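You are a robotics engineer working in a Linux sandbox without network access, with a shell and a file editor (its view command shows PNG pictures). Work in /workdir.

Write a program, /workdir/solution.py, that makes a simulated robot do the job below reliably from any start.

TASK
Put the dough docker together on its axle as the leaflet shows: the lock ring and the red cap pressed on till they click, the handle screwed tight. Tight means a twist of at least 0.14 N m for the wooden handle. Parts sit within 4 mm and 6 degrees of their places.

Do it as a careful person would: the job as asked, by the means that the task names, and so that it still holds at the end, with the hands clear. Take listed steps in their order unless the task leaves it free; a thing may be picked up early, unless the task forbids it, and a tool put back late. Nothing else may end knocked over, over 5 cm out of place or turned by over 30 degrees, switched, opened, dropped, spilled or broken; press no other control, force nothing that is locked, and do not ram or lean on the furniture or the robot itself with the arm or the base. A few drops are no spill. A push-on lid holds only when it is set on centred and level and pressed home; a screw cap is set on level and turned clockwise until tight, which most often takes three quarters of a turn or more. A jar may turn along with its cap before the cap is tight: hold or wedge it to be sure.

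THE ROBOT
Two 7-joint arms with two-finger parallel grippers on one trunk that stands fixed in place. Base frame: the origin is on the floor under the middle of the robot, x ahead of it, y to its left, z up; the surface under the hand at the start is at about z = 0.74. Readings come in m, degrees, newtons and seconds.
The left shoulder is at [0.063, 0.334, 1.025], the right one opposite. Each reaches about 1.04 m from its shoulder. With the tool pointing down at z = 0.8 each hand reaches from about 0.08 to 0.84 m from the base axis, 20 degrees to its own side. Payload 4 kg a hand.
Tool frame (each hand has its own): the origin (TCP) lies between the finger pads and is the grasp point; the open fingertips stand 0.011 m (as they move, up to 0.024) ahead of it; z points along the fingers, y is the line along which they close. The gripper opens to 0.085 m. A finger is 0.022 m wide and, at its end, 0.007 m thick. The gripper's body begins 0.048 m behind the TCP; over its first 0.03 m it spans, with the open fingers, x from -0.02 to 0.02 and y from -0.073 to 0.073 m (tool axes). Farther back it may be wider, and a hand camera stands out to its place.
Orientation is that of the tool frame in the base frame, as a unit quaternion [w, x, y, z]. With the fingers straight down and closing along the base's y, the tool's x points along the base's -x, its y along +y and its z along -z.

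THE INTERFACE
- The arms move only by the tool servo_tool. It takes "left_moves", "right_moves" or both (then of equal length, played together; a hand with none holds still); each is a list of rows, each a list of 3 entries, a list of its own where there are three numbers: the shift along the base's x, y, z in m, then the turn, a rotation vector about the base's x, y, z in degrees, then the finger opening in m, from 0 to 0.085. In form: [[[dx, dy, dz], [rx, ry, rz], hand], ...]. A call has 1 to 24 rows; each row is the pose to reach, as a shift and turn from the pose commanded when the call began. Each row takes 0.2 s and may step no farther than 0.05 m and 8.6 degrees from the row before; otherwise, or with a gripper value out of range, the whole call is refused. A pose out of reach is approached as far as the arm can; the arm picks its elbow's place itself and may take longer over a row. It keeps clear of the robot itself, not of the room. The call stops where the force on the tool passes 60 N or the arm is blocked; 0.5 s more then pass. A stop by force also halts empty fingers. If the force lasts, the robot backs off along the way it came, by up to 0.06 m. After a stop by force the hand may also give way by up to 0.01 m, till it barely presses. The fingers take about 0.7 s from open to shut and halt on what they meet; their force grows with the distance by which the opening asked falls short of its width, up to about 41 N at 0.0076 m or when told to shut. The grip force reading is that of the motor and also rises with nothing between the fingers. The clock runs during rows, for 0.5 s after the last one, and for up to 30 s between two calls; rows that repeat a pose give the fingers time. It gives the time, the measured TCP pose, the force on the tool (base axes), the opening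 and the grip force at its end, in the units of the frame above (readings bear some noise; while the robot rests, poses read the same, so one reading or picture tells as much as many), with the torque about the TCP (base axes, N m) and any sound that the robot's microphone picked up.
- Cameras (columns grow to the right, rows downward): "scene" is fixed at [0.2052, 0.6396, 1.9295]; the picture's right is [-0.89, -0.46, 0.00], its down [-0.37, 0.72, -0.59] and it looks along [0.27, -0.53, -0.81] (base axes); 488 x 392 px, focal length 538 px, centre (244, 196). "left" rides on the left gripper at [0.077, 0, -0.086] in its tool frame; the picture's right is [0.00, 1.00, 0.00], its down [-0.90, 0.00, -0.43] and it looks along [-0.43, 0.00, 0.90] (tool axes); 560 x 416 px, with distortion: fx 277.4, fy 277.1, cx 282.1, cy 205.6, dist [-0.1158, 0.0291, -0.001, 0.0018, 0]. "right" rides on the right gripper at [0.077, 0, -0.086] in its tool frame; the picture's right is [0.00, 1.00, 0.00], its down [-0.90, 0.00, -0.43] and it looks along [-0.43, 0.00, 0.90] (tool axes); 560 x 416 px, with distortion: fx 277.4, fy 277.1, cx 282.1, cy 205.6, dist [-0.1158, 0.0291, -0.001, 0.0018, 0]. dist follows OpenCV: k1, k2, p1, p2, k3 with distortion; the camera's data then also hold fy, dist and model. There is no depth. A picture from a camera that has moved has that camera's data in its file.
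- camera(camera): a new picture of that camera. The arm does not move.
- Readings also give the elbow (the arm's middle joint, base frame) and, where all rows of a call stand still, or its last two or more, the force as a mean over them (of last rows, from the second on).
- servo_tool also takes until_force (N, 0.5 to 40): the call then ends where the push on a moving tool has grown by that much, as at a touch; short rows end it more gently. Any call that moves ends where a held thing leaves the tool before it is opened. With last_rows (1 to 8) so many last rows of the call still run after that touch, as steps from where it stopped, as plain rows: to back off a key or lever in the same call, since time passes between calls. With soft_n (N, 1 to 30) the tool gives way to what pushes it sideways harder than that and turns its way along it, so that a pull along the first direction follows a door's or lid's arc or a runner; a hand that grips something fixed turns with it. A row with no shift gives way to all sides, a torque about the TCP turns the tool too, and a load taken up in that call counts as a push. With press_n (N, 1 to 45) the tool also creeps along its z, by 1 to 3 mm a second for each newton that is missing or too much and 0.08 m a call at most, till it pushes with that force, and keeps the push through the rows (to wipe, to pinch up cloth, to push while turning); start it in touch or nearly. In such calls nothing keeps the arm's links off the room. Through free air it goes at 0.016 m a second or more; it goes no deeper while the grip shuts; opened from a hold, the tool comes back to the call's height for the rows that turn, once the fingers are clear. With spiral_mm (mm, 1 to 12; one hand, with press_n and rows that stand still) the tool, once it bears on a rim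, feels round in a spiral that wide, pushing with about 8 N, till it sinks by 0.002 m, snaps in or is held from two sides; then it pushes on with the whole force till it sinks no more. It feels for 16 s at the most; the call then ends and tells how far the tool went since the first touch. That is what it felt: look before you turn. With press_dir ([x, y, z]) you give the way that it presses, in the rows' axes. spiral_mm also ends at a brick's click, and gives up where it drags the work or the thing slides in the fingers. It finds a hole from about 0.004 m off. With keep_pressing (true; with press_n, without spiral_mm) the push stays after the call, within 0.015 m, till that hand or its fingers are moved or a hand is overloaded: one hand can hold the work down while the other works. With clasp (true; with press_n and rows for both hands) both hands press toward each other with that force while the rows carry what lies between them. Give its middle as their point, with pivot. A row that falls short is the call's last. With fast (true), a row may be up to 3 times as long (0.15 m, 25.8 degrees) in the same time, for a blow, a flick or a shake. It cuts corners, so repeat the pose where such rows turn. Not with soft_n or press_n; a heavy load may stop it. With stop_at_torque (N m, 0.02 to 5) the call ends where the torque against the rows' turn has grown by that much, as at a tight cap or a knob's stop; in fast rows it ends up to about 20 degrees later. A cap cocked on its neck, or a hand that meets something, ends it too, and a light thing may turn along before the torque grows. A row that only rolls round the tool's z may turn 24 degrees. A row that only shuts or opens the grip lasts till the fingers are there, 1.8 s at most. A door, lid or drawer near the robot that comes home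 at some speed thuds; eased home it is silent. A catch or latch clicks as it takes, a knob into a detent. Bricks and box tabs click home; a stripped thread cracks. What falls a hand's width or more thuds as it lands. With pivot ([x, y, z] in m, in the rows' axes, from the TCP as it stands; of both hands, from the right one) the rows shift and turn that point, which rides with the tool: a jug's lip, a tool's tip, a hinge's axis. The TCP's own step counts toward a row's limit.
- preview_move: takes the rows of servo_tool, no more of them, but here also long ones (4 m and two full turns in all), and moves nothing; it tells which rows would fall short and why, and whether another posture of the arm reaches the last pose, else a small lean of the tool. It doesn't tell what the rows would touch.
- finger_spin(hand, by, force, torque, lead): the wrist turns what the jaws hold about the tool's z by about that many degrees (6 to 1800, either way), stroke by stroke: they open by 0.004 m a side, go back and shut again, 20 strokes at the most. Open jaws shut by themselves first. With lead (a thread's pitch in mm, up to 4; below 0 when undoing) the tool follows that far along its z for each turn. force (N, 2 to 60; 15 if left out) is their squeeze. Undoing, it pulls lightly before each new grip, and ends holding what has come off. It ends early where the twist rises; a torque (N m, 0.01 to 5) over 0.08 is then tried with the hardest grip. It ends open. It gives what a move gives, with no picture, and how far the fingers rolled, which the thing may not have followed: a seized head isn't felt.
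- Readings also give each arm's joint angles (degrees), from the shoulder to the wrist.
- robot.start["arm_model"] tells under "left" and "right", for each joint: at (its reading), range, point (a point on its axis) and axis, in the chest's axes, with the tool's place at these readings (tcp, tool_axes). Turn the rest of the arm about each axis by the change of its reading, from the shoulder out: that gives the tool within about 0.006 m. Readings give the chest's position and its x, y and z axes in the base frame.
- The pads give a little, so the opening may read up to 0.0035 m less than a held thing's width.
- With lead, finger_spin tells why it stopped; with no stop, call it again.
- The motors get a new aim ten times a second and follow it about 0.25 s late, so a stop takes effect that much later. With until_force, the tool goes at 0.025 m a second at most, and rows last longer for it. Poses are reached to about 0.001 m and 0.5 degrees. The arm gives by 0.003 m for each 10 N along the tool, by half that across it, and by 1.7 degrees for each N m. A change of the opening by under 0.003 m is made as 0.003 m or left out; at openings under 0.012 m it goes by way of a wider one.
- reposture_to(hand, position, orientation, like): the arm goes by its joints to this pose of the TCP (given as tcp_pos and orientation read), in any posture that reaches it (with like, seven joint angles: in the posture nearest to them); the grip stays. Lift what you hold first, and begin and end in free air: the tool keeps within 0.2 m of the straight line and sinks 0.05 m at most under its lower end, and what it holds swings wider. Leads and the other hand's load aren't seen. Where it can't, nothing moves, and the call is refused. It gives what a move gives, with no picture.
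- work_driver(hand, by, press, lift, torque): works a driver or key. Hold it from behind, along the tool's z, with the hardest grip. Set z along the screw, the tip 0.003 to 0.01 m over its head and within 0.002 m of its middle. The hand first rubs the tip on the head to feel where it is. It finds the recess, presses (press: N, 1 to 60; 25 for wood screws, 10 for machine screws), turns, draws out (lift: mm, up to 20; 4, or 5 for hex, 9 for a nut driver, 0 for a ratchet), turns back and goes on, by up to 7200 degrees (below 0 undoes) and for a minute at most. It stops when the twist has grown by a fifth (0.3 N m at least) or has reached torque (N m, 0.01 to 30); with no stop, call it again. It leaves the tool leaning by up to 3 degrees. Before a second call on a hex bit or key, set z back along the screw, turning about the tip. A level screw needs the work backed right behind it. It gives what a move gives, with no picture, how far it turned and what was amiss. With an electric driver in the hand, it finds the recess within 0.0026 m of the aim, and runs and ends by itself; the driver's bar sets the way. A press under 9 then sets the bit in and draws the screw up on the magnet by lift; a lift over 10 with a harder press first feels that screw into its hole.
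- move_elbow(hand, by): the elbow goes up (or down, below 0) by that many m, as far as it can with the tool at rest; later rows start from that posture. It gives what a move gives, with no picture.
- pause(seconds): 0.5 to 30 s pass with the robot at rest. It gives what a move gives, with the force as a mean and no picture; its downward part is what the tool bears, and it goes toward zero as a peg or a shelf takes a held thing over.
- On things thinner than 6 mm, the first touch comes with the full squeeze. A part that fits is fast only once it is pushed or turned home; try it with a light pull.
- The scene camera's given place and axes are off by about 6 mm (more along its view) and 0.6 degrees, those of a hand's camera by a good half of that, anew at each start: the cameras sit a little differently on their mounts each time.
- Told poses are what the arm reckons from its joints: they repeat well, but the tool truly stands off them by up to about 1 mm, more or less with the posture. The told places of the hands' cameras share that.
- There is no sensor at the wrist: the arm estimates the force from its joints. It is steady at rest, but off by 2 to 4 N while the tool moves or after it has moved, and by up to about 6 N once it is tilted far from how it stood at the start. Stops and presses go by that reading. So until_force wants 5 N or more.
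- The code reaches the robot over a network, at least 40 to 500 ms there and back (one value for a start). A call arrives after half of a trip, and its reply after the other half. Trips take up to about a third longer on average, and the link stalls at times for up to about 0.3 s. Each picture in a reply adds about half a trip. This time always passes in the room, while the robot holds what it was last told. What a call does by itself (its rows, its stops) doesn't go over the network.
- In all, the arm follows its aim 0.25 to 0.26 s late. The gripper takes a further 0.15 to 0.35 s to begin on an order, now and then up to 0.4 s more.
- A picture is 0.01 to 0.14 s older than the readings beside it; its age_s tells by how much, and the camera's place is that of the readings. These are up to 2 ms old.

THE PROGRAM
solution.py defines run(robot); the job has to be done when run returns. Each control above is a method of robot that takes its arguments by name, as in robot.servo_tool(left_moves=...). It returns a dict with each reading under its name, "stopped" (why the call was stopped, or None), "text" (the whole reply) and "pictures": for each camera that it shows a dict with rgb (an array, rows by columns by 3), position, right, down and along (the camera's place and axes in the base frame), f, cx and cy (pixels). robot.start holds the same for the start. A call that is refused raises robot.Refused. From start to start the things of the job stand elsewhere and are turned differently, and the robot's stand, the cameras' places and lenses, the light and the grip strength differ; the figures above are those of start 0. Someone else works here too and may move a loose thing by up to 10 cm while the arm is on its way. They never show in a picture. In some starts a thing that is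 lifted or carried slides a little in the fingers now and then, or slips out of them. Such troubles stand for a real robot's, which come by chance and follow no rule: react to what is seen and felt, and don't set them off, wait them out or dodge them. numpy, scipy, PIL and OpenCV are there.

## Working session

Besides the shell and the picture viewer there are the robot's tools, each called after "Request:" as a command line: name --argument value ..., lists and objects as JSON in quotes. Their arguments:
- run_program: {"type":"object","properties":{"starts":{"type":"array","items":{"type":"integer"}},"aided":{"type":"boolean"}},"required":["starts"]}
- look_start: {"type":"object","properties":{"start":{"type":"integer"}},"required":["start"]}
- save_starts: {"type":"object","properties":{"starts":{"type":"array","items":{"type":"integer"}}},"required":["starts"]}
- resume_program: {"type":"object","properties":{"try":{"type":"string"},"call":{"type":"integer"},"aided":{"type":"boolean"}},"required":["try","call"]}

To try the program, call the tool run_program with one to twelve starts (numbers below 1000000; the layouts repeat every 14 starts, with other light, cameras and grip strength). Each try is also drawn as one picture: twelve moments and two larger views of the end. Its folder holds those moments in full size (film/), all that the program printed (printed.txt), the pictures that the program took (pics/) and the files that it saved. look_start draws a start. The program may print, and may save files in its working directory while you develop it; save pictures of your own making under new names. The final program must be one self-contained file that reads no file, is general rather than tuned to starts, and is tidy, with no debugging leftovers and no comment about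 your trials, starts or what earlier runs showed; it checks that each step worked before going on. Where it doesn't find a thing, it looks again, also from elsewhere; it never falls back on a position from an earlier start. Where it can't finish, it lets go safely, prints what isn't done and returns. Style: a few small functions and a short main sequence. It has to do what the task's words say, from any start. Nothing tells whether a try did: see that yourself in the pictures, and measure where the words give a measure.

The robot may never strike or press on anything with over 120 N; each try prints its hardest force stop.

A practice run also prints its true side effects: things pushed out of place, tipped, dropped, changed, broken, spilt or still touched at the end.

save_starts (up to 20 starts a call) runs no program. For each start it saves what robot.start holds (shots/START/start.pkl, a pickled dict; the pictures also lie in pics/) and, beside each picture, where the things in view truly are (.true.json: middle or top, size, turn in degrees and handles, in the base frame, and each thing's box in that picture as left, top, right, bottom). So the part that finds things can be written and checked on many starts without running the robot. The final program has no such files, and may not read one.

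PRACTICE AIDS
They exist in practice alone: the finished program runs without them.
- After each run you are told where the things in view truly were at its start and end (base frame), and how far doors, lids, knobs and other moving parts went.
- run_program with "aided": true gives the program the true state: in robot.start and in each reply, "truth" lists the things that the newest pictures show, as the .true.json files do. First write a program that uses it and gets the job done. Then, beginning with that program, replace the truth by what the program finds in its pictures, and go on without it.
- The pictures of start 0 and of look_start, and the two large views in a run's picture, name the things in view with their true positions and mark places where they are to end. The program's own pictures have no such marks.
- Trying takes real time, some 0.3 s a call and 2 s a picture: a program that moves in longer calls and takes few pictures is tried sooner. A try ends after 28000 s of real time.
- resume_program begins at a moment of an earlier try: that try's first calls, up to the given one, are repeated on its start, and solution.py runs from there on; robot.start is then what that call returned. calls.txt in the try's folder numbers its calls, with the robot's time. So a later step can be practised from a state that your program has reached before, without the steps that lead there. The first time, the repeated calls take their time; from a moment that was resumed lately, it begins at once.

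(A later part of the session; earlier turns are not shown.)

```bash
cd /workdir && cat src/a_geometry.py src/b_shapes.py src/c_fit.py
```

```text
"""Puts the dough docker together on its axle, in the order of its leaflet.

Poses are 4x4 matrices in the base frame, lengths are in m, angles in degrees.
A part's frame lies in its middle, with z along its bore, upward when it is mounted.
"""
import functools
import itertools

import cv2
import numpy as np
from scipy.optimize import least_squares
from scipy.spatial.transform import Rotation

MM = 0.001
UP = np.array([0.0, 0.0, 1.0])


# ---------------------------------------------------------------- geometry

def frame(axes=np.eye(3), at=(0, 0, 0)):
    pose = np.eye(4)
    pose[:3, :3], pose[:3, 3] = axes, at
    return pose


def turn(degrees):
    return Rotation.from_rotvec(degrees, degrees=True).as_matrix()


def turn_between(start, end):
    """The rotation vector, in base axes, that takes one pose's axes to another's."""
    return Rotation.from_matrix(end[:3, :3] @ start[:3, :3].T).as_rotvec(degrees=True)


def nudged(pose, shift=(0, 0, 0), rotation=(0, 0, 0)):
    return frame(turn(rotation) @ pose[:3, :3], pose[:3, 3] + shift)


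def upright(at, yaw=0.0):
    return frame(turn(yaw * UP), at)


def carry(pose, points):
    return np.asarray(points) @ pose[:3, :3].T + pose[:3, 3]


def unit(vectors):
    return vectors / (np.linalg.norm(vectors, axis=-1, keepdims=True) + 1e-12)


def heading(azimuth):
    return np.array([np.cos(np.radians(azimuth)), np.sin(np.radians(azimuth)), 0.0])


def bearing(vector):
    return np.degrees(np.arctan2(vector[1], vector[0]))


def wrap(angle, period=360):
    return (angle + period / 2) % period - period / 2


def lean(pose):
    """The angle between a pose's z and the vertical."""
    return np.degrees(np.arccos(np.clip(pose[2, 2], -1, 1)))


def apart(a, b):
    """The level distance between two poses."""
    return np.linalg.norm(a[:2, 3] - b[:2, 3])


def tool_axes(azimuth, tilt, roll=0.0):
    """Fingers down and tilted toward the azimuth, with the camera on that side."""
    return Rotation.from_euler('ZYX', (azimuth, -tilt, roll + 180), degrees=True).as_matrix()


def attitude(tool):
    """The azimuth, tilt and roll of a tool pose."""
    azimuth, pitch, roll = Rotation.from_matrix(tool[:3, :3]).as_euler('ZYX', degrees=True)
    return azimuth, -pitch, wrap(roll - 180)


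def between(start, end, step):
    """Evenly spaced poses that lead from one pose to another, each a row's step from the last."""
    shift, rotation = end[:3, 3] - start[:3, 3], turn_between(start, end)
    count = 1 + int(max(np.linalg.norm(shift) / step, np.linalg.norm(rotation) / 8))
    return [nudged(start, shift * share, rotation * share) for share in np.arange(1, count + 1) / count]


# ---------------------------------------------------------------- the hand

def fingertip(gap):
    """How far the fingertips stand ahead of the TCP at this opening."""
    return np.sqrt(0.057 ** 2 - (gap / 2 - 0.005) ** 2) - 0.0325


def hand_boxes(gap):
    """Boxes (low corner, high corner) in the tool frame: eight of the fingers, then the rest."""
    half, tip, linkage = gap / 2, fingertip(gap), 0.063 + 0.12 * gap
    finger = [((-0.011, half, tip - 0.038), (0.011, half + 0.007, tip)),
              ((-0.008, half, tip - 0.045), (0.008, half + 0.012, tip - 0.006)),
              ((-0.020, half, -0.090), (0.020, half + 0.014, tip - 0.039)),
              ((-0.014, half, -0.090), (0.014, half + 0.032, tip - 0.045))]
    other = [((x0, -y1, z0), (x1, -y0, z1)) for (x0, y0, z0), (x1, y1, z1) in finger]
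    return np.array(finger + other + [
        ((-0.020, -0.040, -0.100), (0.020, 0.040, -0.048)),
        ((-0.010, -linkage, -0.090), (0.010, linkage, -0.060)),
        ((-0.038, -0.024, -0.340), (0.038, 0.024, -0.100)),
        ((-0.024, -0.038, -0.340), (0.024, 0.038, -0.100)),
        ((-0.055, -0.016, -0.120), (-0.028, 0.016, -0.082)),
        ((0.040, -0.016, -0.122), (0.100, 0.016, -0.082)),
        ((0.035, -0.047, -0.170), (0.084, 0.047, -0.138))])


def box_points(box, spacing):
    """A grid of points on the faces of a box."""
    sides = [np.linspace(a, b, 2 + int((b - a) / spacing)) for a, b in zip(*box)]
    grid = np.stack(np.meshgrid(*sides), -1).reshape(-1, 3)
    return grid[((grid == box[0]) | (grid == box[1])).any(1)]


@functools.lru_cache
def hand_points(*gaps):
    """Points on the fingers at these openings, and on the rest of the hand."""
    fingers = [box_points(box, 0.006) for gap in gaps for box in hand_boxes(gap)[:8]]
    return np.vstack(fingers), np.vstack([box_points(box, 0.012) for box in hand_boxes(max(gaps))[8:]])


# ---------------------------------------------------------------- the parts

def polar(radii, angles):
    return np.stack([radii * np.cos(np.radians(angles)), radii * np.sin(np.radians(angles))], -1)


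def circle(width):
    return polar(width / 2, np.arange(0, 360, 10))


def square(width, rounding=0.0):
    corners = np.repeat(np.arange(45, 360, 90), 4 if rounding else 1)
    arcs = corners + np.tile([-45, -15, 15, 45] if rounding else [0], 4)
    return polar((width / 2 - rounding) * np.sqrt(2), corners) + polar(rounding, arcs)


def star(width, root):
    angles = (np.arange(0, 360, 30)[:, None] + [-11.5, -1.5, 1.5, 11.5]).ravel()
    return polar(np.tile([root, width, width, root], 12) / 2, angles)


def polygon_edges(polygon, outward, low, high):
    """Points along a prism's edges: place, direction, and the normals of the two faces there."""
    sides = np.roll(polygon, -1, 0) - polygon
    along = np.c_[unit(sides), np.zeros(len(sides))]
    normals = outward * np.cross(along, UP)
    for i, (corner, side) in enumerate(zip(polygon, sides)):
        count = max(1, round(np.linalg.norm(side) / 1.5))
        for share, (z, face) in itertools.product((np.arange(count) + 0.5) / count, ((low, -UP), (high, UP))):
            yield np.r_[corner + share * side, z], along[i], normals[i], face
        if outward > 0 and np.cross(along[i - 1], along[i])[2] > 0:
            for z in np.arange(low + 1, high, 2.0):
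                yield np.r_[corner, z], UP, normals[i - 1], normals[i]


def radius_table(polygon):
    """A polygon's distance from its middle, for each degree from -180 on."""
    if polygon is None:
        return np.zeros(361)
    rim = np.linspace(polygon, np.roll(polygon, -1, 0), 60, endpoint=False).reshape(-1, 2)
    return np.interp(np.arange(-180, 181), bearing(rim.T), np.hypot(*rim.T), period=360)


class Shape:
    """A stack of prisms, each (outline, bore, low, high) in mm, and the colour it is told by."""

    def __init__(self, colour, *prisms, by_face=False):
        self.colour, self.by_face = colour, by_face
        edges = [edge for outline, bore, low, high in prisms
                 for polygon, outward in ((outline, 1), (bore, -1)) if polygon is not None
                 for edge in polygon_edges(polygon, outward, low, high)]
        self.points, self.along, self.side, self.face = np.array(edges).transpose(1, 0, 2)
        self.points = self.points * MM
        self.solids = [(radius_table(outline) * MM, radius_table(bore) * MM, low * MM, high * MM)
                       for outline, bore, low, high in prisms]
        self.radius = np.hypot(*self.points.T[:2]).max()
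        self.height = np.ptp(self.points[:, 2])

    def contains(self, points):
        x, y, z = np.moveaxis(points, -1, 0)
        radius, angle = np.hypot(x, y), np.rint(bearing((x, y)) + 180).astype(int)
        return np.any([(z > low) & (z < high) & (radius < outer[angle]) & (radius >= inner[angle])
                       for outer, inner, low, high in self.solids], 0)

    def edges_from(self, eye):
        """The points of the silhouette (or of the nearer end's rim), their direction and their outward way."""
        sight = unit(eye - self.points)
        side_seen, face_seen = (sight * self.side).sum(1) > 0, (sight * self.face).sum(1) > 0
        if self.by_face:
            keep = face_seen & (self.face[:, 2] != 0)
            return self.points[keep], self.along[keep], self.side[keep]
        keep = np.flatnonzero(side_seen != face_seen)
        outward = unit(self.side + self.face)[keep]
        steps = np.geomspace(0.001, self.height + 2 * self.radius, 16)
        rays = (self.points[keep] + 0.0002 * outward)[:, None] + sight[keep, None] * np.r_[steps, -steps][:, None]
        free = ~self.contains(rays).any(1)
        return self.points[keep[free]], self.along[keep[free]], outward[free]


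SHAPES = {
    'collar': Shape('brass', (circle(20), None, -4, 4)),
    'core': Shape('dark', (circle(31), None, -52.5, -47.5), (square(16), None, -47.5, 52.5)),
    'wheel': Shape('white', (star(56, 35), square(17), -5, 5), by_face=True),
    'spacer': Shape('red', (circle(32), square(17), -5, 5)),
    'lock ring': Shape('dark', (circle(39), square(17), -4.5, 4.5)),
    'handle': Shape('wood', (square(20, 4), None, -38.5, -37), (square(24, 4), None, -37, 29),
                    (square(20, 4), None, 29, 31.5), (circle(9.5), None, 31.5, 38.5)),
    'cap': Shape('red', (circle(22), None, -8.5, 3.5), (circle(17), None, 3.5, 6.5), (circle(9), None, 6.5, 8.5)),
    'stub': Shape('wood', (square(24, 4), None, -22, 0)),
    'post': Shape('dark', (square(16), None, -10, 0)),
    'tip': Shape('steel', (circle(7.6), None, -1, 0)),
}
NEEDED = {'collar': 2, 'core': 1, 'wheel': 5, 'spacer': 4, 'lock ring': 1, 'handle': 1, 'cap': 1}
WIDTHS = {'collar': 0.020, 'core': 0.016, 'wheel': 0.056, 'spacer': 0.032, 'lock ring': 0.039,
          'handle': 0.024, 'cap': 0.022}
TALL = ('core', 'handle')


# ---------------------------------------------------------------- fitting shapes to pictures

# How the logarithms of red, green and blue change from the wood around to a thing of each colour.
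COLOURS = {'red': (1.0, -1.4, 0.4), 'brass': (-0.5, 1.4, -0.9), 'white': (-0.3, 0.0, 0.9),
           'dark': (-1.6, 0.0, 1.1), 'wood': (1.8, 0.0, -1.8), 'steel': (-1.3, 0.0, 1.8)}
BY_HUE = ['wood']  # too glossy for their edges to show in brightness


def sample(image, pixels):
    return cv2.remap(image, pixels.astype(np.float32), None, cv2.INTER_LINEAR, borderMode=cv2.BORDER_REPLICATE)


class View:
    """A picture of a hand's camera, and the part of it that the hand itself doesn't hide."""

    def __init__(self, picture, arm):
        self.arm, self.lens, self.tool, self.gap = arm, picture, arm.pose, arm.gap
        self.rgb = cv2.GaussianBlur(picture['rgb'].astype(np.float32), (0, 0), 0.6)
        axes = np.transpose([picture['right'], picture['down'], picture['along']])
        self.told = frame(Rotation.from_matrix(axes).as_matrix(), picture['position'])
        self.mask_hand()

    @property
    def pose(self):
        return self.told @ self.arm.mount_error

    def mask_hand(self):
        self.clear = np.zeros(self.rgb.shape[:2], np.uint8)
        self.clear[3:-3, 3:-3] = 1
        for box in hand_boxes(self.gap)[:9]:
            self.hide(carry(self.tool, np.maximum(box_points(box, 0.01), (-1, -1, -0.06))))

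    def hide(self, points):
        """Leaves out the part of the picture that a body with these points covers."""
        hull = cv2.convexHull(np.rint(self.project(points)).astype(np.int32))
        cv2.fillConvexPoly(self.clear, hull, 0)
        cv2.polylines(self.clear, [hull], True, 0, 4)

    def project(self, points):
        pose, lens = self.pose, self.lens
        local = (points - pose[:3, 3]) @ pose[:3, :3]
        x, y = np.moveaxis(np.clip(local[..., :2] / np.maximum(local[..., 2:], 1e-3), -2, 2), -1, 0)
        k1, k2, p1, p2, k3 = lens['dist']
        r2 = x * x + y * y
        gain = 1 + r2 * (k1 + r2 * (k2 + r2 * k3))
        return np.stack([lens['cx'] + lens['f'] * (x * gain + 2 * p1 * x * y + p2 * (r2 + 2 * x * x)),
                         lens['cy'] + lens['fy'] * (y * gain + 2 * p2 * x * y + p1 * (r2 + 2 * y * y))], -1)

    def shows(self, pixels):
        columns, rows = np.moveaxis(np.clip(pixels, 0, np.array(self.clear.shape[::-1]) - 1).astype(int), -1, 0)
        return self.clear[rows, columns] > 0

    def pixels_per_metre(self, point):
        return self.lens['f'] / max((point - self.pose[:3, 3]) @ self.pose[:3, 2], 0.02)


def match_edges(view, shape, pose, reach):
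    """Looks up to `reach` pixels to both sides of the shape's edges for an edge of its colour.

    Gives the edge points, how their pixels cross the edge as they move, how far off the
    found edges lie (pixels) and how clear they are (0 to 1)."""
    points, along, outward = shape.edges_from(carry(np.linalg.inv(pose), view.pose[:3, 3]))
    points, along, outward = carry(pose, points), along @ pose[:3, :3].T, outward @ pose[:3, :3].T
    pixels = view.project(points)
    seen = view.shows(pixels)
    if not seen.any():
        return np.zeros((0, 3)), np.zeros((0, 3)), np.zeros(0), np.zeros(0)
    points, along, outward, pixels = points[seen], along[seen], outward[seen], pixels[seen]
    motion = (view.project(points[:, None] + 1e-4 * np.eye(3)) - pixels[:, None]) / 1e-4
    normal = unit(np.einsum('ni,nij->nj', along, motion))[:, ::-1] * (1, -1)
    normal *= np.sign(np.einsum('ni,nij,nj->n', outward, motion, normal))[:, None]
    steps = np.arange(-np.ceil(2 * reach) - 4, np.ceil(2 * reach) + 5) / 2
    profile = sample(view.rgb, pixels[:, None] + steps[:, None] * normal[:, None])
    tint = np.log(profile + 12) @ COLOURS[shape.colour]
    contrast = np.maximum(tint[:, :-6] - tint[:, 6:], 0)
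    clarity = np.minimum(contrast / 0.3, 1)[:, 1:-1]
    slope = np.linalg.norm(profile[:, 2:] - profile[:, :-2], axis=2)[:, 2:-2]
    if shape.colour in BY_HUE:
        slope = contrast
    before, here, after = slope[:, :-2], slope[:, 1:-1], slope[:, 2:]
    merit = (here >= np.maximum(before, after)) * np.sqrt(here) * clarity * np.exp(-(steps[4:-4] / reach) ** 2)
    best = np.arange(len(points)), merit.argmax(1)
    finer = 0.25 * (after - before)[best] / np.maximum((2 * here - before - after)[best], 1e-3)
    offset = steps[4:-4][best[1]] + np.clip(finer, -0.25, 0.25)
    return points, np.einsum('nij,nj->ni', motion, normal), offset, clarity[best] * (merit[best] > 0)


def edge_terms(view, shape, pose, slack):
    """Weighted equations for the shift and turn of a shape that is off by about `slack`."""
    scale = view.pixels_per_metre(pose[:3, 3])
    reach = max(1.5, slack * scale)
    points, crossing, offset, clarity = match_edges(view, shape, pose, reach)
    weight = np.sqrt(clarity / (1 + (offset / (0.4 * reach)) ** 2) * min(1, 0.0015 * scale / 3))
    terms = np.c_[crossing, np.cross(points - pose[:3, 3], crossing) * np.pi / 180]
    return terms * weight[:, None], offset * weight


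def fit(views, shape, pose, freedom, slack=0.003, azimuth=0.0):
    """The pose that best fits the pictures.

    `freedom` is how far it may shift along and turn about the azimuth, the side and the vertical."""
    ways = np.kron(np.eye(2), turn(azimuth * UP)) / freedom
    guess, stiffness = pose, ways @ ways.T
    for share in (1, 1, 0.6, 0.6, 0.3, 0.3, 0, 0):
        terms, offsets = map(np.concatenate, zip(*(edge_terms(v, shape, pose, slack * share) for v in views)))
        moved = np.r_[pose[:3, 3] - guess[:3, 3], turn_between(guess, pose)]
        step = np.linalg.solve(terms.T @ terms + stiffness, terms.T @ offsets - stiffness @ moved)
        pose = nudged(pose, step[:3], step[3:])
    return pose


def support(views, shape, pose, slack=0.0):
    """The share of the shape's edges that the pictures show where the pose puts them."""
    found = []
    for view in views:
        near = max(2.0 if shape.colour in BY_HUE else 1.3, slack * view.pixels_per_metre(pose[:3, 3]))
        _, _, offset, clarity = match_edges(view, shape, pose, 1.5 * near)
        found.extend(clarity * np.exp(-(offset / near) ** 2))
    return sum(found) / max(len(found), 20)
```

```bash
cd /workdir && cat src/d_find.py
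```

```text
# ---------------------------------------------------------------- the bench

TABLE_Z, BOARD_Z, BLOCK_Z, STUB_Z, TIP_Z = 0.740, 0.752, 0.803, 0.827, 0.961
POST_Z = 0.940  # the top of the mounted core
# The leaflet's order, and the height at which each part's lower face ends.
STEPS = [('collar', STUB_Z), ('core', 0.835), ('wheel', 0.840), ('spacer', 0.850), ('wheel', 0.860),
         ('spacer', 0.870), ('wheel', 0.880), ('spacer', 0.890), ('wheel', 0.900), ('spacer', 0.910),
         ('wheel', 0.920), ('lock ring', 0.930), ('collar', POST_Z), ('handle', 0.948), ('cap', 1.018)]
CORNER, EXTENT, CELL = np.array([0.0, -0.85]), np.array([1.1, 1.7]), 0.002
GRID = CORNER + np.moveaxis(np.mgrid[:EXTENT[0]:CELL, :EXTENT[1]:CELL], 0, -1)
# The table, the board and what is fixed to it, around the axle.
TABLE = np.array([(-0.42, -0.57), (0.30, -0.57), (0.30, 0.57), (-0.42, 0.57)])
BOARD = np.array([(-0.180, -0.399), (0.140, -0.399), (0.140, 0.399), (-0.180, 0.399)])
PEGS = ((0.070, -0.120), (-0.012, -0.120))
LEAFLET_FOOT, LEAFLET_HALF, LEAFLET_SLOPE = 0.141, 0.211, 1.96


class Relief:
    """How high things stand at each place, in cells of a millimetre."""

    def __init__(self, heights=None):
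        self.heights = np.full(np.rint(EXTENT / MM).astype(int), TABLE_Z, np.float32) if heights is None else heights

    def add(self, points, top=None):
        """Raises the hull of the points to their highest one, or to `top`."""
        cells = np.rint((points[:, :2] - CORNER) / MM).astype(np.int32)
        inside = cv2.fillConvexPoly(np.zeros(self.heights.shape, np.uint8), cv2.convexHull(cells[:, ::-1].copy()), 1)
        np.maximum(self.heights, top or points[:, 2].max(), out=self.heights, where=inside > 0)

    def grown(self, margin):
        """The relief with every outline widened by the margin."""
        kernel = cv2.getStructuringElement(cv2.MORPH_ELLIPSE, (5, 5))
        return Relief(cv2.dilate(self.heights, kernel, iterations=round(margin / MM / 2)))

    def headroom(self, points):
        """How far the lowest of the points stays above what is under it."""
        cells = np.clip(np.rint((points[..., :2] - CORNER) / MM).astype(int), 0, np.array(self.heights.shape) - 1)
        return (points[..., 2] - self.heights[cells[..., 0], cells[..., 1]]).min(-1)


def laid_out(board, outline):
    return carry(board, np.c_[outline, np.zeros(len(outline))])


def beyond(board, rectangle, at):
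    """How far a place lies outside the far, left, near and right side of a rectangle."""
    local = (at - board[:2, 3]) @ board[:2, :2]
    return np.concatenate([local - rectangle[2], rectangle[0] - local], -1)


def bench_relief(board):
    """The table, the board, its block and pegs, the leaflet, and the room beyond the table."""
    relief = Relief()
    relief.add(laid_out(board, BOARD), BOARD_Z)
    relief.add(laid_out(board, square(0.066)), BLOCK_Z)
    relief.add(laid_out(board, square(0.026)), STUB_Z)
    for peg in PEGS:
        relief.add(laid_out(board, circle(0.008) + peg), BOARD_Z + 0.02)
    for behind in np.arange(0, 0.16, 0.004):
        strip = [(LEAFLET_FOOT + x, y) for x in (behind, 0.2) for y in (-LEAFLET_HALF, LEAFLET_HALF)]
        relief.add(laid_out(board, strip), BOARD_Z + behind * LEAFLET_SLOPE)
    return relief


# ---------------------------------------------------------------- finding things

LEVEL = (0.01, 0.01, 0.0001, 0.01, 0.01, 20)
FREE = (0.01, 0.01, 0.005, 15, 15, 15)


class Thing:
    def __init__(self, kind, pose, quality):
        self.kind, self.pose, self.quality, self.shape = kind, pose, quality, SHAPES[kind]

    @property
    def points(self):
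        return carry(self.pose, self.shape.points)

    def overlaps(self, other):
        hulls = [cv2.convexHull(thing.points[:, :2].astype(np.float32) / MM) for thing in (self, other)]
        return cv2.intersectConvexConvex(*hulls)[0] > 0.4 * min(map(cv2.contourArea, hulls))


def colour_maps(views, z):
    """How strongly each cell of the level plane at z shows each colour, as a mean over the pictures."""
    sums, count = dict.fromkeys(COLOURS, 0), 0.2
    for view in views:
        pixels = view.project(np.dstack([GRID, np.full(GRID.shape[:2], z)]))
        seen = view.shows(pixels)
        logs = np.log(sample(view.rgb, pixels) + 12)
        logs[~seen] = np.median(logs[seen], 0) if seen.any() else 3
        around = cv2.medianBlur((80 * (logs - 2.45)).astype(np.uint8), 51) / 80 + 2.456
        maps = {colour: (logs - around) @ weights for colour, weights in COLOURS.items()}
        maps['wood'] = maps['wood'] - np.maximum(maps['red'], 0) - 2 * np.maximum(maps['brass'] - 0.1, 0)
        sums, count = {c: sums[c] + seen * np.clip(maps[c], -0.2, 0.6) for c in maps}, count + seen
    return {colour: (total / count).astype(np.float32) for colour, total in sums.items()}


def likeness(strength, points):
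    """How well the hull of the points, seen from above, matches a colour map around each cell."""
    hull = cv2.convexHull(np.rint(0.8 * points[:, 1::-1] / CELL + 40).astype(np.int32))
    inside = cv2.fillConvexPoly(np.zeros((81, 81), np.float32), hull, 1)
    rim = cv2.dilate(inside, np.ones((11, 11))) - cv2.dilate(inside, np.ones((3, 3)))
    return cv2.filter2D(strength, -1, cv2.GaussianBlur(inside / inside.sum() - rim / rim.sum(), (0, 0), 1.5))


def peaks(score, least):
    """The cells where a score is highest within 2 cm, the best first."""
    cells = np.argwhere((score >= cv2.dilate(score, np.ones((19, 19)))) & (score > least))
    return sorted(map(tuple, cells), key=lambda cell: -score[cell])


def views_of(views, point, count=5):
    """The pictures that show a point from nearest by."""
    showing = [v for v in views if v.shows(v.project(point + 0.01 * np.r_[np.eye(3), -np.eye(3)])).all()]
    return sorted(showing, key=lambda view: np.linalg.norm(view.pose[:3, 3] - point))[:count]


def spin_to_fit(views, kind, pose):
    """The pose turned about its own z so that its square and its spikes match best."""
    if kind in ('collar', 'cap') or (kind in TALL and lean(pose) > 45):
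        return pose
    turned = [pose @ upright((0, 0, 0), yaw) for yaw in np.arange(0, 90, 6 if kind == 'wheel' else 15)]
    return max(turned, key=lambda p: support(views, SHAPES[kind], p, 0.002))


def settle(views, kind, pose, freedom, slack=0.004):
    """The thing fitted near a rough pose whose turn about its own z isn't known."""
    for _ in range(2):
        pose = fit(views, SHAPES[kind], spin_to_fit(views[:3], kind, pose), freedom, slack)
    clearest = sorted(support([view], SHAPES[kind], pose) for view in views)[-3:]
    return Thing(kind, pose, np.mean(clearest))


def tipped(tilt, azimuth):
    return turn(azimuth * UP) @ turn([0, tilt, 0])


def resting(kind, axes, at, floor):
    return frame(axes, (*at, floor - (SHAPES[kind].points @ axes[2]).min()))


def likely_poses(kind, axes, at, board):
    """How a part may rest at a place: on the board or the table, or leaning on the board's edge."""
    out, radius = beyond(board, BOARD, at), SHAPES[kind].radius
    poses = [resting(kind, axes, at, BOARD_Z if out.max() < 0.004 else TABLE_Z)]
    if lean(axes) > 45:
        return [poses[0] @ frame(turn([flip, 0, 0]), shift * UP) for flip in (0, 180) for shift in np.arange(-2, 3) * 0.008]
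    if kind not in TALL and -0.004 < out.max() < radius:
        tilt = np.degrees(np.arctan2(BOARD_Z - TABLE_Z, radius))
        poses.append(resting(kind, tipped(tilt, bearing(board[:, 0]) + 90 * out.argmax()), at, TABLE_Z))
    return poses


def best_fit(views, kind, poses):
    """The best fit from the most promising of some rough poses."""
    poses = sorted(poses, key=lambda pose: -support(views[:3], SHAPES[kind], pose, 0.004))
    return max((settle(views, kind, pose, LEVEL if abs(wrap(lean(pose), 90)) < 0.1 else FREE) for pose in poses[:4]),
               key=lambda thing: thing.quality)


def identify(views, kind, axes, at, board):
    """The part of a kind that fits best at a place; a ring that fits poorly may be tipped up."""
    poses = likely_poses(kind, axes, at, board)
    thing = best_fit(views, kind, poses)
    if kind in TALL or thing.quality > 0.55:
        return thing
    floor = carry(poses[0], SHAPES[kind].points)[:, 2].min()
    other = best_fit(views, kind, [resting(kind, tipped(tilt, azimuth), at, floor)
                                   for tilt in (30, 60, 89, 120) for azimuth in range(0, 360, 30)])
    other.quality -= 0.15
    return other if other.quality > thing.quality else thing


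def search(views, board, kinds, around=None):
    """The loose parts of these kinds that the pictures show, the clearest first."""
    maps, found = colour_maps(views, BOARD_Z + 0.008), []
    on_table = beyond(board, TABLE, GRID).max(-1) < 0
    on_table &= bench_relief(board).heights[::round(CELL / MM), ::round(CELL / MM)] < BOARD_Z + 0.03
    if around is not None:
        on_table &= np.linalg.norm(GRID - around[:2], axis=-1) < 0.14
    for kind in kinds:
        lying = [tipped(90, azimuth) for azimuth in range(0, 180, 15)]
        for ways in ([np.eye(3)], lying) if kind in TALL else ([np.eye(3)],):
            scores = np.array([likeness(maps[SHAPES[kind].colour], SHAPES[kind].points @ axes.T) for axes in ways])
            for cell in peaks(scores.max(0) * on_table, 0.08)[:NEEDED[kind] + 6]:
                near = views_of(views, np.r_[GRID[cell], BOARD_Z])
                if near:
                    found.append(identify(near, kind, ways[scores[:, cell[0], cell[1]].argmax()], GRID[cell], board))
    things = []
    for thing in sorted(found, key=lambda thing: -thing.quality):
        if thing.quality > 0.45 and not any(thing.overlaps(other) for other in things):
            things.append(thing)
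    return things


def find_board(views):
    """The board's frame: under the axle, with x toward the leaflet. None if the axle isn't seen."""
    wood, found = likeness(colour_maps(views, STUB_Z - 0.006)['wood'], SHAPES['stub'].points), []
    for cell in peaks(wood, 0.03)[:8]:
        near = views_of(views, np.r_[GRID[cell], STUB_Z])
        if near:
            stub = settle(near, 'stub', upright((*GRID[cell], STUB_Z)), LEVEL)
            tip = settle(near, 'tip', upright((*stub.pose[:2, 3], TIP_Z)), LEVEL, 0.003)
            found.append((stub.quality * tip.quality, *stub.pose[:2, 3]))
    quality, x, y = max(found, default=(0, 0, 0))
    rim = np.linspace(BOARD, np.roll(BOARD, -1, 0), 40, endpoint=False)[3:-2]
    outward = 0.004 * np.array([(0, -1), (1, 0), (0, 1), (-1, 0)])

    def contrast(board):
        total = 0
        for view in views:
            pixels = np.array([view.project(laid_out(board, (rim + way).reshape(-1, 2))) for way in (-outward, outward)])
            inner, outer = np.log(sample(view.rgb, pixels) + 12) @ (-1, 0, 1)
            total += np.clip(inner - outer, -0.1, 0.1)[view.shows(pixels).all(0)].sum()
        return total

    yaws = np.arange(-40, 40, 0.25)
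    scores = np.convolve([contrast(upright((x, y, BOARD_Z), yaw)) for yaw in yaws], np.hanning(9), 'same')
    return upright((x, y, BOARD_Z), yaws[scores.argmax()]) if quality > 0.08 else None


def calibrate(views):
    """Finds how each camera really sits on its hand, from flat parts seen from many sides."""
    marks, sightings = [], []
    for view in views:
        maps = colour_maps([view], BOARD_Z + 0.008)
        for kind in ('wheel', 'spacer'):
            shape = SHAPES[kind]
            for cell in peaks(likeness(maps[shape.colour], shape.points), 0.15):
                thing = settle([view], kind, upright((*GRID[cell], BOARD_Z + shape.height / 2)), LEVEL)
                if thing.quality < 0.7:
                    continue
                at = thing.pose[:3, 3]
                same = [i for i, mark in enumerate(marks) if np.linalg.norm(mark - at) < 0.028]
                if not same:
                    marks.append(at)
                sightings.append((view, same[0] if same else len(marks) - 1, view.project(at)))
    arms = list({view.arm.name: view.arm for view in views}.values())
    marks, spread = np.array(marks), np.tile([0.005] * 3 + [0.5] * 3, len(arms))

    def misses(unknowns):
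        errors, shifts = unknowns[:len(spread)], unknowns[len(spread):].reshape(-1, 2) * MM
        for arm, error in zip(arms, (errors * spread).reshape(-1, 6)):
            arm.mount_error = frame(turn(error[3:]), error[:3])
        places = marks + np.c_[shifts, np.zeros(len(marks))]
        return np.r_[np.ravel([view.project(places[i]) - pixel for view, i, pixel in sightings]), 0.3 * errors]

    best = least_squares(misses, np.zeros(len(spread) + 2 * len(marks)), loss='soft_l1', f_scale=0.3, diff_step=None)
    left_over = np.median(np.abs(misses(best.x)))
    for view in views:
        view.mask_hand()
    return len(sightings), left_over
```

```bash
cd /workdir && cat src/e_arm.py src/f_plan.py
```

```text
# ---------------------------------------------------------------- the arms

WIDEST = 0.085
WRIST = 0.3095  # from the TCP back to the wrist
TOUCH = 6  # N


class Setback(Exception):
    """Something went otherwise than planned; a new look and a new try may mend it."""


class Arm:
    """One arm: its readings, the pose it was last told (aim), and its moves."""

    def __init__(self, robot, name):
        self.robot, self.name, self.side = robot, name, 1 if name == 'left' else -1
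        self.shoulder = robot.start['chest position'] + np.array([0.06, 0.33 * self.side, 0])
        self.home = frame(tool_axes(20 * self.side, 20), (0.36, 0.48 * self.side, 1.08))
        self.mount_error, self.opening, self.load = np.eye(4), WIDEST, None
        self.read(robot.start)
        self.aim = self.pose

    def read(self, reply):
        w, x, y, z = reply[self.name + '_orientation']
        self.pose = frame(Rotation.from_quat([x, y, z, w]).as_matrix(), reply[self.name + '_tcp_pos'])
        self.gap, self.reply = reply[self.name + '_finger_gap'], reply

    def rows(self, poses):
        return {self.name + '_moves': [[(pose[:3, 3] - self.aim[:3, 3]).tolist(),
                                        turn_between(self.aim, pose).tolist(), float(self.opening)] for pose in poses]}

    def follow(self, path, **options):
        """Runs along closely spaced poses; False if it stopped or fell short."""
        for first in range(0, len(path), 20):
            poses = path[first:first + 20]
            self.read(self.robot.servo_tool(**self.rows(poses), **options))
            miss = np.linalg.norm(self.pose[:3, 3] - poses[-1][:3, 3])
            if not self.reply['stopped'] and miss < 0.012 and np.linalg.norm(turn_between(self.pose, poses[-1])) < 4:
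                self.aim = poses[-1]
                continue
            passed = [pose for a, b in zip([self.aim] + poses, poses) for pose in between(a, b, 0.0003)]
            self.aim = min(passed, key=self.distance_to)
            if self.distance_to(self.aim) > 0.004:
                self.aim = self.pose
            return False
        return True

    def distance_to(self, pose):
        return np.linalg.norm(self.pose[:3] - pose[:3], axis=0) @ (0.02, 0.02, 0.02, 1)

    def move(self, goal, step=0.04, **options):
        return self.follow(between(self.aim, goal, step), **options)

    def rise(self, height, **options):
        return self.move(nudged(self.aim, height * UP), **options)

    def lower(self, depth, force=TOUCH):
        """Goes down till it touches something; False if it did."""
        return self.rise(-depth, step=0.005, until_force=force)

    def grip(self, opening):
        self.opening = float(np.clip(opening, 0, WIDEST))
        self.follow([self.aim])

    def look(self):
        return View(self.robot.camera(camera=self.name)['pictures'][self.name], self)

    def unfold(self):
        """Takes the elbow-up posture at its home, from which the whole table is in reach."""
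        x, y, z, w = Rotation.from_matrix(self.home[:3, :3]).as_quat().tolist()
        self.read(self.robot.reposture_to(hand=self.name, position=self.home[:3, 3].tolist(),
                                          orientation=[w, x, y, z], like=[-25, 0, 0, 115, 0, 45, 0]))
        self.aim = self.home

    def swivel(self, tool):
        """How far a tool pose is turned from pointing away from the shoulder."""
        return wrap(attitude(tool)[0] - bearing(tool[:3, 3] - self.shoulder))

    def reaches(self, tool):
        wrist = tool[:3, 3] - WRIST * tool[:3, 2]
        return 0.27 < np.linalg.norm(wrist - self.shoulder) < 0.728 and wrist[0] > 0.16

    def can_follow(self, poses):
        """Asks the robot itself whether its joints allow these poses, one after the other."""
        try:
            return 'would fall short' not in self.robot.preview_move(**self.rows(poses))['text']
        except self.robot.Refused:
            return False

    def swing(self, start, end):
        """Poses from one tool pose to another that turn the way the wrist can."""
        ends = [(*tool[:3, 3], bearing(tool[:3, 3] - self.shoulder) + self.swivel(tool), *attitude(tool)[1:])
                for tool in (start, end)]
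        change = np.subtract(ends[1], ends[0])
        count = 1 + int(max(np.linalg.norm(change[:3]) / 0.04, np.abs(change[3:]).sum() / 7.5))
        return [frame(tool_axes(*at[3:]), at[:3]) for at in np.linspace(*ends, count + 1)[1:-1]] + [end]

    def climb(self, tool, height):
        """Up from a tool pose to a height: straight while in reach, then drawn in toward the shoulder."""
        poses, inward = [tool], unit((self.shoulder - tool[:3, 3]) * (1, 1, 0))
        while poses[-1][2, 3] < height - 1e-6 and len(poses) < 40:
            higher = nudged(poses[-1], min(0.02, height - poses[-1][2, 3]) * UP)
            drawn_in = [nudged(higher, inward * by) for by in np.arange(0, 0.035, 0.003)]
            poses.append(next(filter(self.reaches, drawn_in), higher))
        return poses


# ---------------------------------------------------------------- planning

# Where a part's middle may lie on the pads: along the tool's x, and behind the fingertips.
PAD_SPOTS = ((0, 0.010), (-0.002, 0.005), (0, 0.0025), (-0.007, 0.002), (-0.007, 0.001), (-0.009, 0.001),
             (0.004, 0.002), (0.007, 0.003))
BEST_TILT = 22
PUSH = 0.05


class Grasp:
    def __init__(self, arm, thing, tool, width, spare):
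        self.arm, self.tool, self.width, self.opening = arm, tool, width, min(width + spare, WIDEST)
        self.in_hand = np.linalg.inv(tool) @ thing.pose
        self.put_down = None

    @property
    def tilt(self):
        """The tool's tilt with which the part is upright; None where it is pinched by its ends."""
        x, y, z = self.in_hand[:3, 2]
        return np.degrees(np.arctan2(x, -z)) if abs(y) < 0.3 else None


def route(arm, start, goal, relief, opening, load=None):
    """The lowest clear way from one tool pose to another: up, across and down."""
    hand = np.vstack([*hand_points(round(opening, 3)), np.zeros((0, 3)) if load is None else load])
    for margin in (0.018, 0.006):
        grown = relief.grown(margin)
        for height in np.arange(min(start[2, 3], goal[2, 3]), 1.25, 0.03):
            up, down = arm.climb(start, height), arm.climb(goal, height)
            across = [up[-1]] + arm.swing(up[-1], down[-1])
            slanted = [pose for leg in (up, down) for pose in leg if apart(pose, leg[0]) > 1e-6]
            checked = [pose for a, b in zip(across, across[1:]) for pose in between(a, b, 0.015)] + slanted
            if all(grown.headroom(carry(pose, hand)) > margin for pose in [up[-1]] + checked) \
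                    and all(map(arm.reaches, across)):
                return up[1:] + across + down[::-1]
    return None


def pinches(thing):
    """Ways to pinch a thing: the hand's azimuth, the width, and the point between the pads."""
    kind, pose = thing.kind, thing.pose
    if abs(wrap(lean(pose), 180)) < 12:
        step = 90 if kind in TALL else 15 if kind == 'wheel' else 10
        point = pose[:3, 3] + UP * {'core': 0.030, 'handle': 0.012, 'cap': -0.002}.get(kind, 0)
        return [(bearing(pose[:3, 0]) + turned, WIDTHS[kind], point) for turned in range(0, 360, step)]
    points = [carry(pose, along * UP) for along in ((0.012, -0.008, 0.024, -0.028) if kind in TALL else (0, 0.002))]
    ways = [(bearing(pose[:3, 2]) + turned, WIDTHS[kind], point) for turned in (0, 180) for point in points]
    if abs(lean(pose) - 90) < 15 and thing.shape.height < WIDEST:
        ways += [(bearing(pose[:3, 2]) + turned, thing.shape.height, pose[:3, 3]) for turned in (90, 270)]
    return ways


def grasps(arms, thing, relief):
    """The grasps of a thing that are in reach and clear of all else: the roomy and plain ones first."""
    options = []
    for (azimuth, width, point), tilt in itertools.product(pinches(thing), range(-38, 63, 5)):
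        axes = tool_axes(azimuth, tilt)
        for arm, (rank, (x, depth)) in itertools.product(arms, enumerate(PAD_SPOTS)):
            tool = frame(axes, point - axes @ (x, 0, fingertip(width) - depth))
            if arm.reaches(tool) and abs(arm.swivel(tool)) < 150:
                cost = abs(arm.swivel(tool)) / 40 + abs(tilt - BEST_TILT) / 12 + 0.4 * rank \
                    + np.linalg.norm(point - arm.shoulder) / 0.2 + (width != WIDTHS[thing.kind])
                options.append((cost, arm, tool, width))
    options.sort(key=lambda option: option[0])
    with_it = Relief(relief.heights.copy())
    with_it.add(thing.points)
    for spare, finger_margin, body_margin in ((0.016, 0.004, 0.014), (0.009, 0.002, 0.004)):
        around_fingers, around_body = relief.grown(finger_margin), with_it.grown(body_margin)
        for _, arm, tool, width in options:
            grasp = Grasp(arm, thing, tool, width, spare)
            fingers, body = hand_points(width, grasp.opening)
            if around_fingers.headroom(carry(tool, fingers)) > 0.001 and around_body.headroom(carry(tool, body)) > 0.004:
                yield grasp


def holding_upright(arm, in_hand, at, swivel):
    """The tool pose that holds a part upright at a place, turned by `swivel` from straight out."""
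    tool = upright(at) @ np.linalg.inv(in_hand)
    return upright(at, bearing(at - arm.shoulder) + swivel - attitude(tool)[0]) @ np.linalg.inv(in_hand)


def fit_to_mount(grasp, thing, board):
    """Whether the part can go from this grasp straight onto the axle."""
    if grasp.tilt is None or not 11 < grasp.tilt < 38 or (thing.kind in TALL and lean(thing.pose) > 12):
        return False
    at = np.r_[board[:2, 3], (1.04 if thing.kind == 'cap' else TIP_Z + 0.015) + thing.shape.height / 2]
    swivels = (0,) if thing.kind in ('collar', 'core', 'cap') else (-50, 50)
    return all(grasp.arm.reaches(holding_upright(grasp.arm, grasp.in_hand, at, swivel)) for swivel in swivels)


def free_places(board, relief, near):
    """Places on the board with room around them, the roomiest and nearest first."""
    places = laid_out(board, [(x, y) for x in np.arange(-0.145, 0.01, 0.025) for y in np.arange(-0.35, 0.36, 0.025)])
    room = cv2.distanceTransform((relief.heights < BOARD_Z + 0.002).astype(np.uint8), cv2.DIST_L2, 3) * MM
    room = room[tuple(np.rint((places[:, :2] - CORNER) / MM).astype(int).T)]
    from_axle = np.linalg.norm(places - board[:3, 3], axis=1)
    cost = np.linalg.norm(places - near, axis=1) - 20 * np.minimum(room, 0.065) - 10 * np.minimum(from_axle, 0.16)
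    return [places[i] for i in np.argsort(cost) if room[i] > 0.04][:12:2]


def put_downs(grasp, thing, places, relief, stand_up):
    """Tool poses that set a part down at free places: upright, or else lying toward the shoulder."""
    arm, (fingers, body) = grasp.arm, hand_points(grasp.width, grasp.opening)
    if stand_up and (grasp.tilt is None or abs(grasp.tilt) > 64):
        return
    for at in places:
        if stand_up:
            tools = [holding_upright(arm, grasp.in_hand, at, swivel) for swivel in (0, 45, -45, 90, -90, 135, -135)]
        else:
            turns = bearing(at - arm.shoulder) - bearing(thing.pose[:3, 2]) + np.array([180, 0])
            tools = [frame(turn(by * UP) @ thing.pose[:3, :3], at) @ np.linalg.inv(grasp.in_hand) for by in turns]
        for tool in tools:
            low = carry(tool @ grasp.in_hand, thing.shape.points)[:, 2].min()
            tool = nudged(tool, (BOARD_Z - low) * UP)
            lift = max(0, 0.002 - relief.headroom(carry(tool, fingers)), 0.01 - relief.headroom(carry(tool, body)))
            if lift < (1e-4 if thing.kind in TALL else 0.009) and arm.reaches(tool) and abs(arm.swivel(tool)) < 150:
                yield nudged(tool, lift * UP)


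def pushes(arms, thing, board, relief):
    """Start and end of a push with shut fingers that slides a thing to where it has more room."""
    fingers, body = hand_points(0.0)
    with_it = Relief(relief.heights.copy())
    with_it.add(thing.points)
    around_start, around_fingers, around_body = with_it.grown(0.004), relief.grown(0.002), relief.grown(0.006)
    ways = [heading(bearing(board[:, 0]) + turned) for turned in range(0, 360, 15)]
    floor, options = max(thing.points[:, 2].min(), BOARD_Z if lean(thing.pose) % 180 > 12 else 0), []
    for way in ways:
        goal = thing.pose[:3, 3] + PUSH * way
        if all(relief.headroom(thing.points + share * PUSH * way) > -0.002 for share in (0.3, 0.6, 1)):
            gain = min(np.linalg.norm(goal - board[:3, 3]), 0.14) - max(beyond(board, BOARD, goal[:2]).max(), -0.05)
            for turned, tilt, spin in itertools.product((0, 15, -15, 90, -90, 180), (15, 30, 42), (0, 90, -90)):
                axes = tool_axes(bearing(way) + turned, tilt) @ turn(spin * UP)
                options.append(((abs(tilt - 30) + abs(turned) + abs(spin) / 4) / 600 - gain, way, axes))
    for _, way, axes in sorted(options, key=lambda option: option[0]):
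        tips = fingers @ axes.T
        low = tips[tips[:, 2] < tips[:, 2].min() + 0.008]
        behind = (low @ way).max() - (thing.points @ way).min()
        middle = thing.pose[:3, 3] - low.mean(0)
        touch = np.r_[(middle - (middle @ way + behind) * way)[:2], floor + 0.002 - tips[:, 2].min()]
        start, end = frame(axes, touch - 0.012 * way), frame(axes, touch + PUSH * way)
        if around_start.headroom(carry(start, fingers)) > 0.001 and all(
                around_fingers.headroom(carry(tool, fingers)) > 0.001 and around_body.headroom(carry(tool, body)) > 0.005
                for tool in [start] + between(start, end, 0.01)):
            for arm in sorted(arms, key=lambda arm: np.linalg.norm(touch - arm.shoulder)):
                if arm.reaches(start) and arm.reaches(end) and abs(arm.swivel(start)) < 150:
                    yield arm, start, end
```

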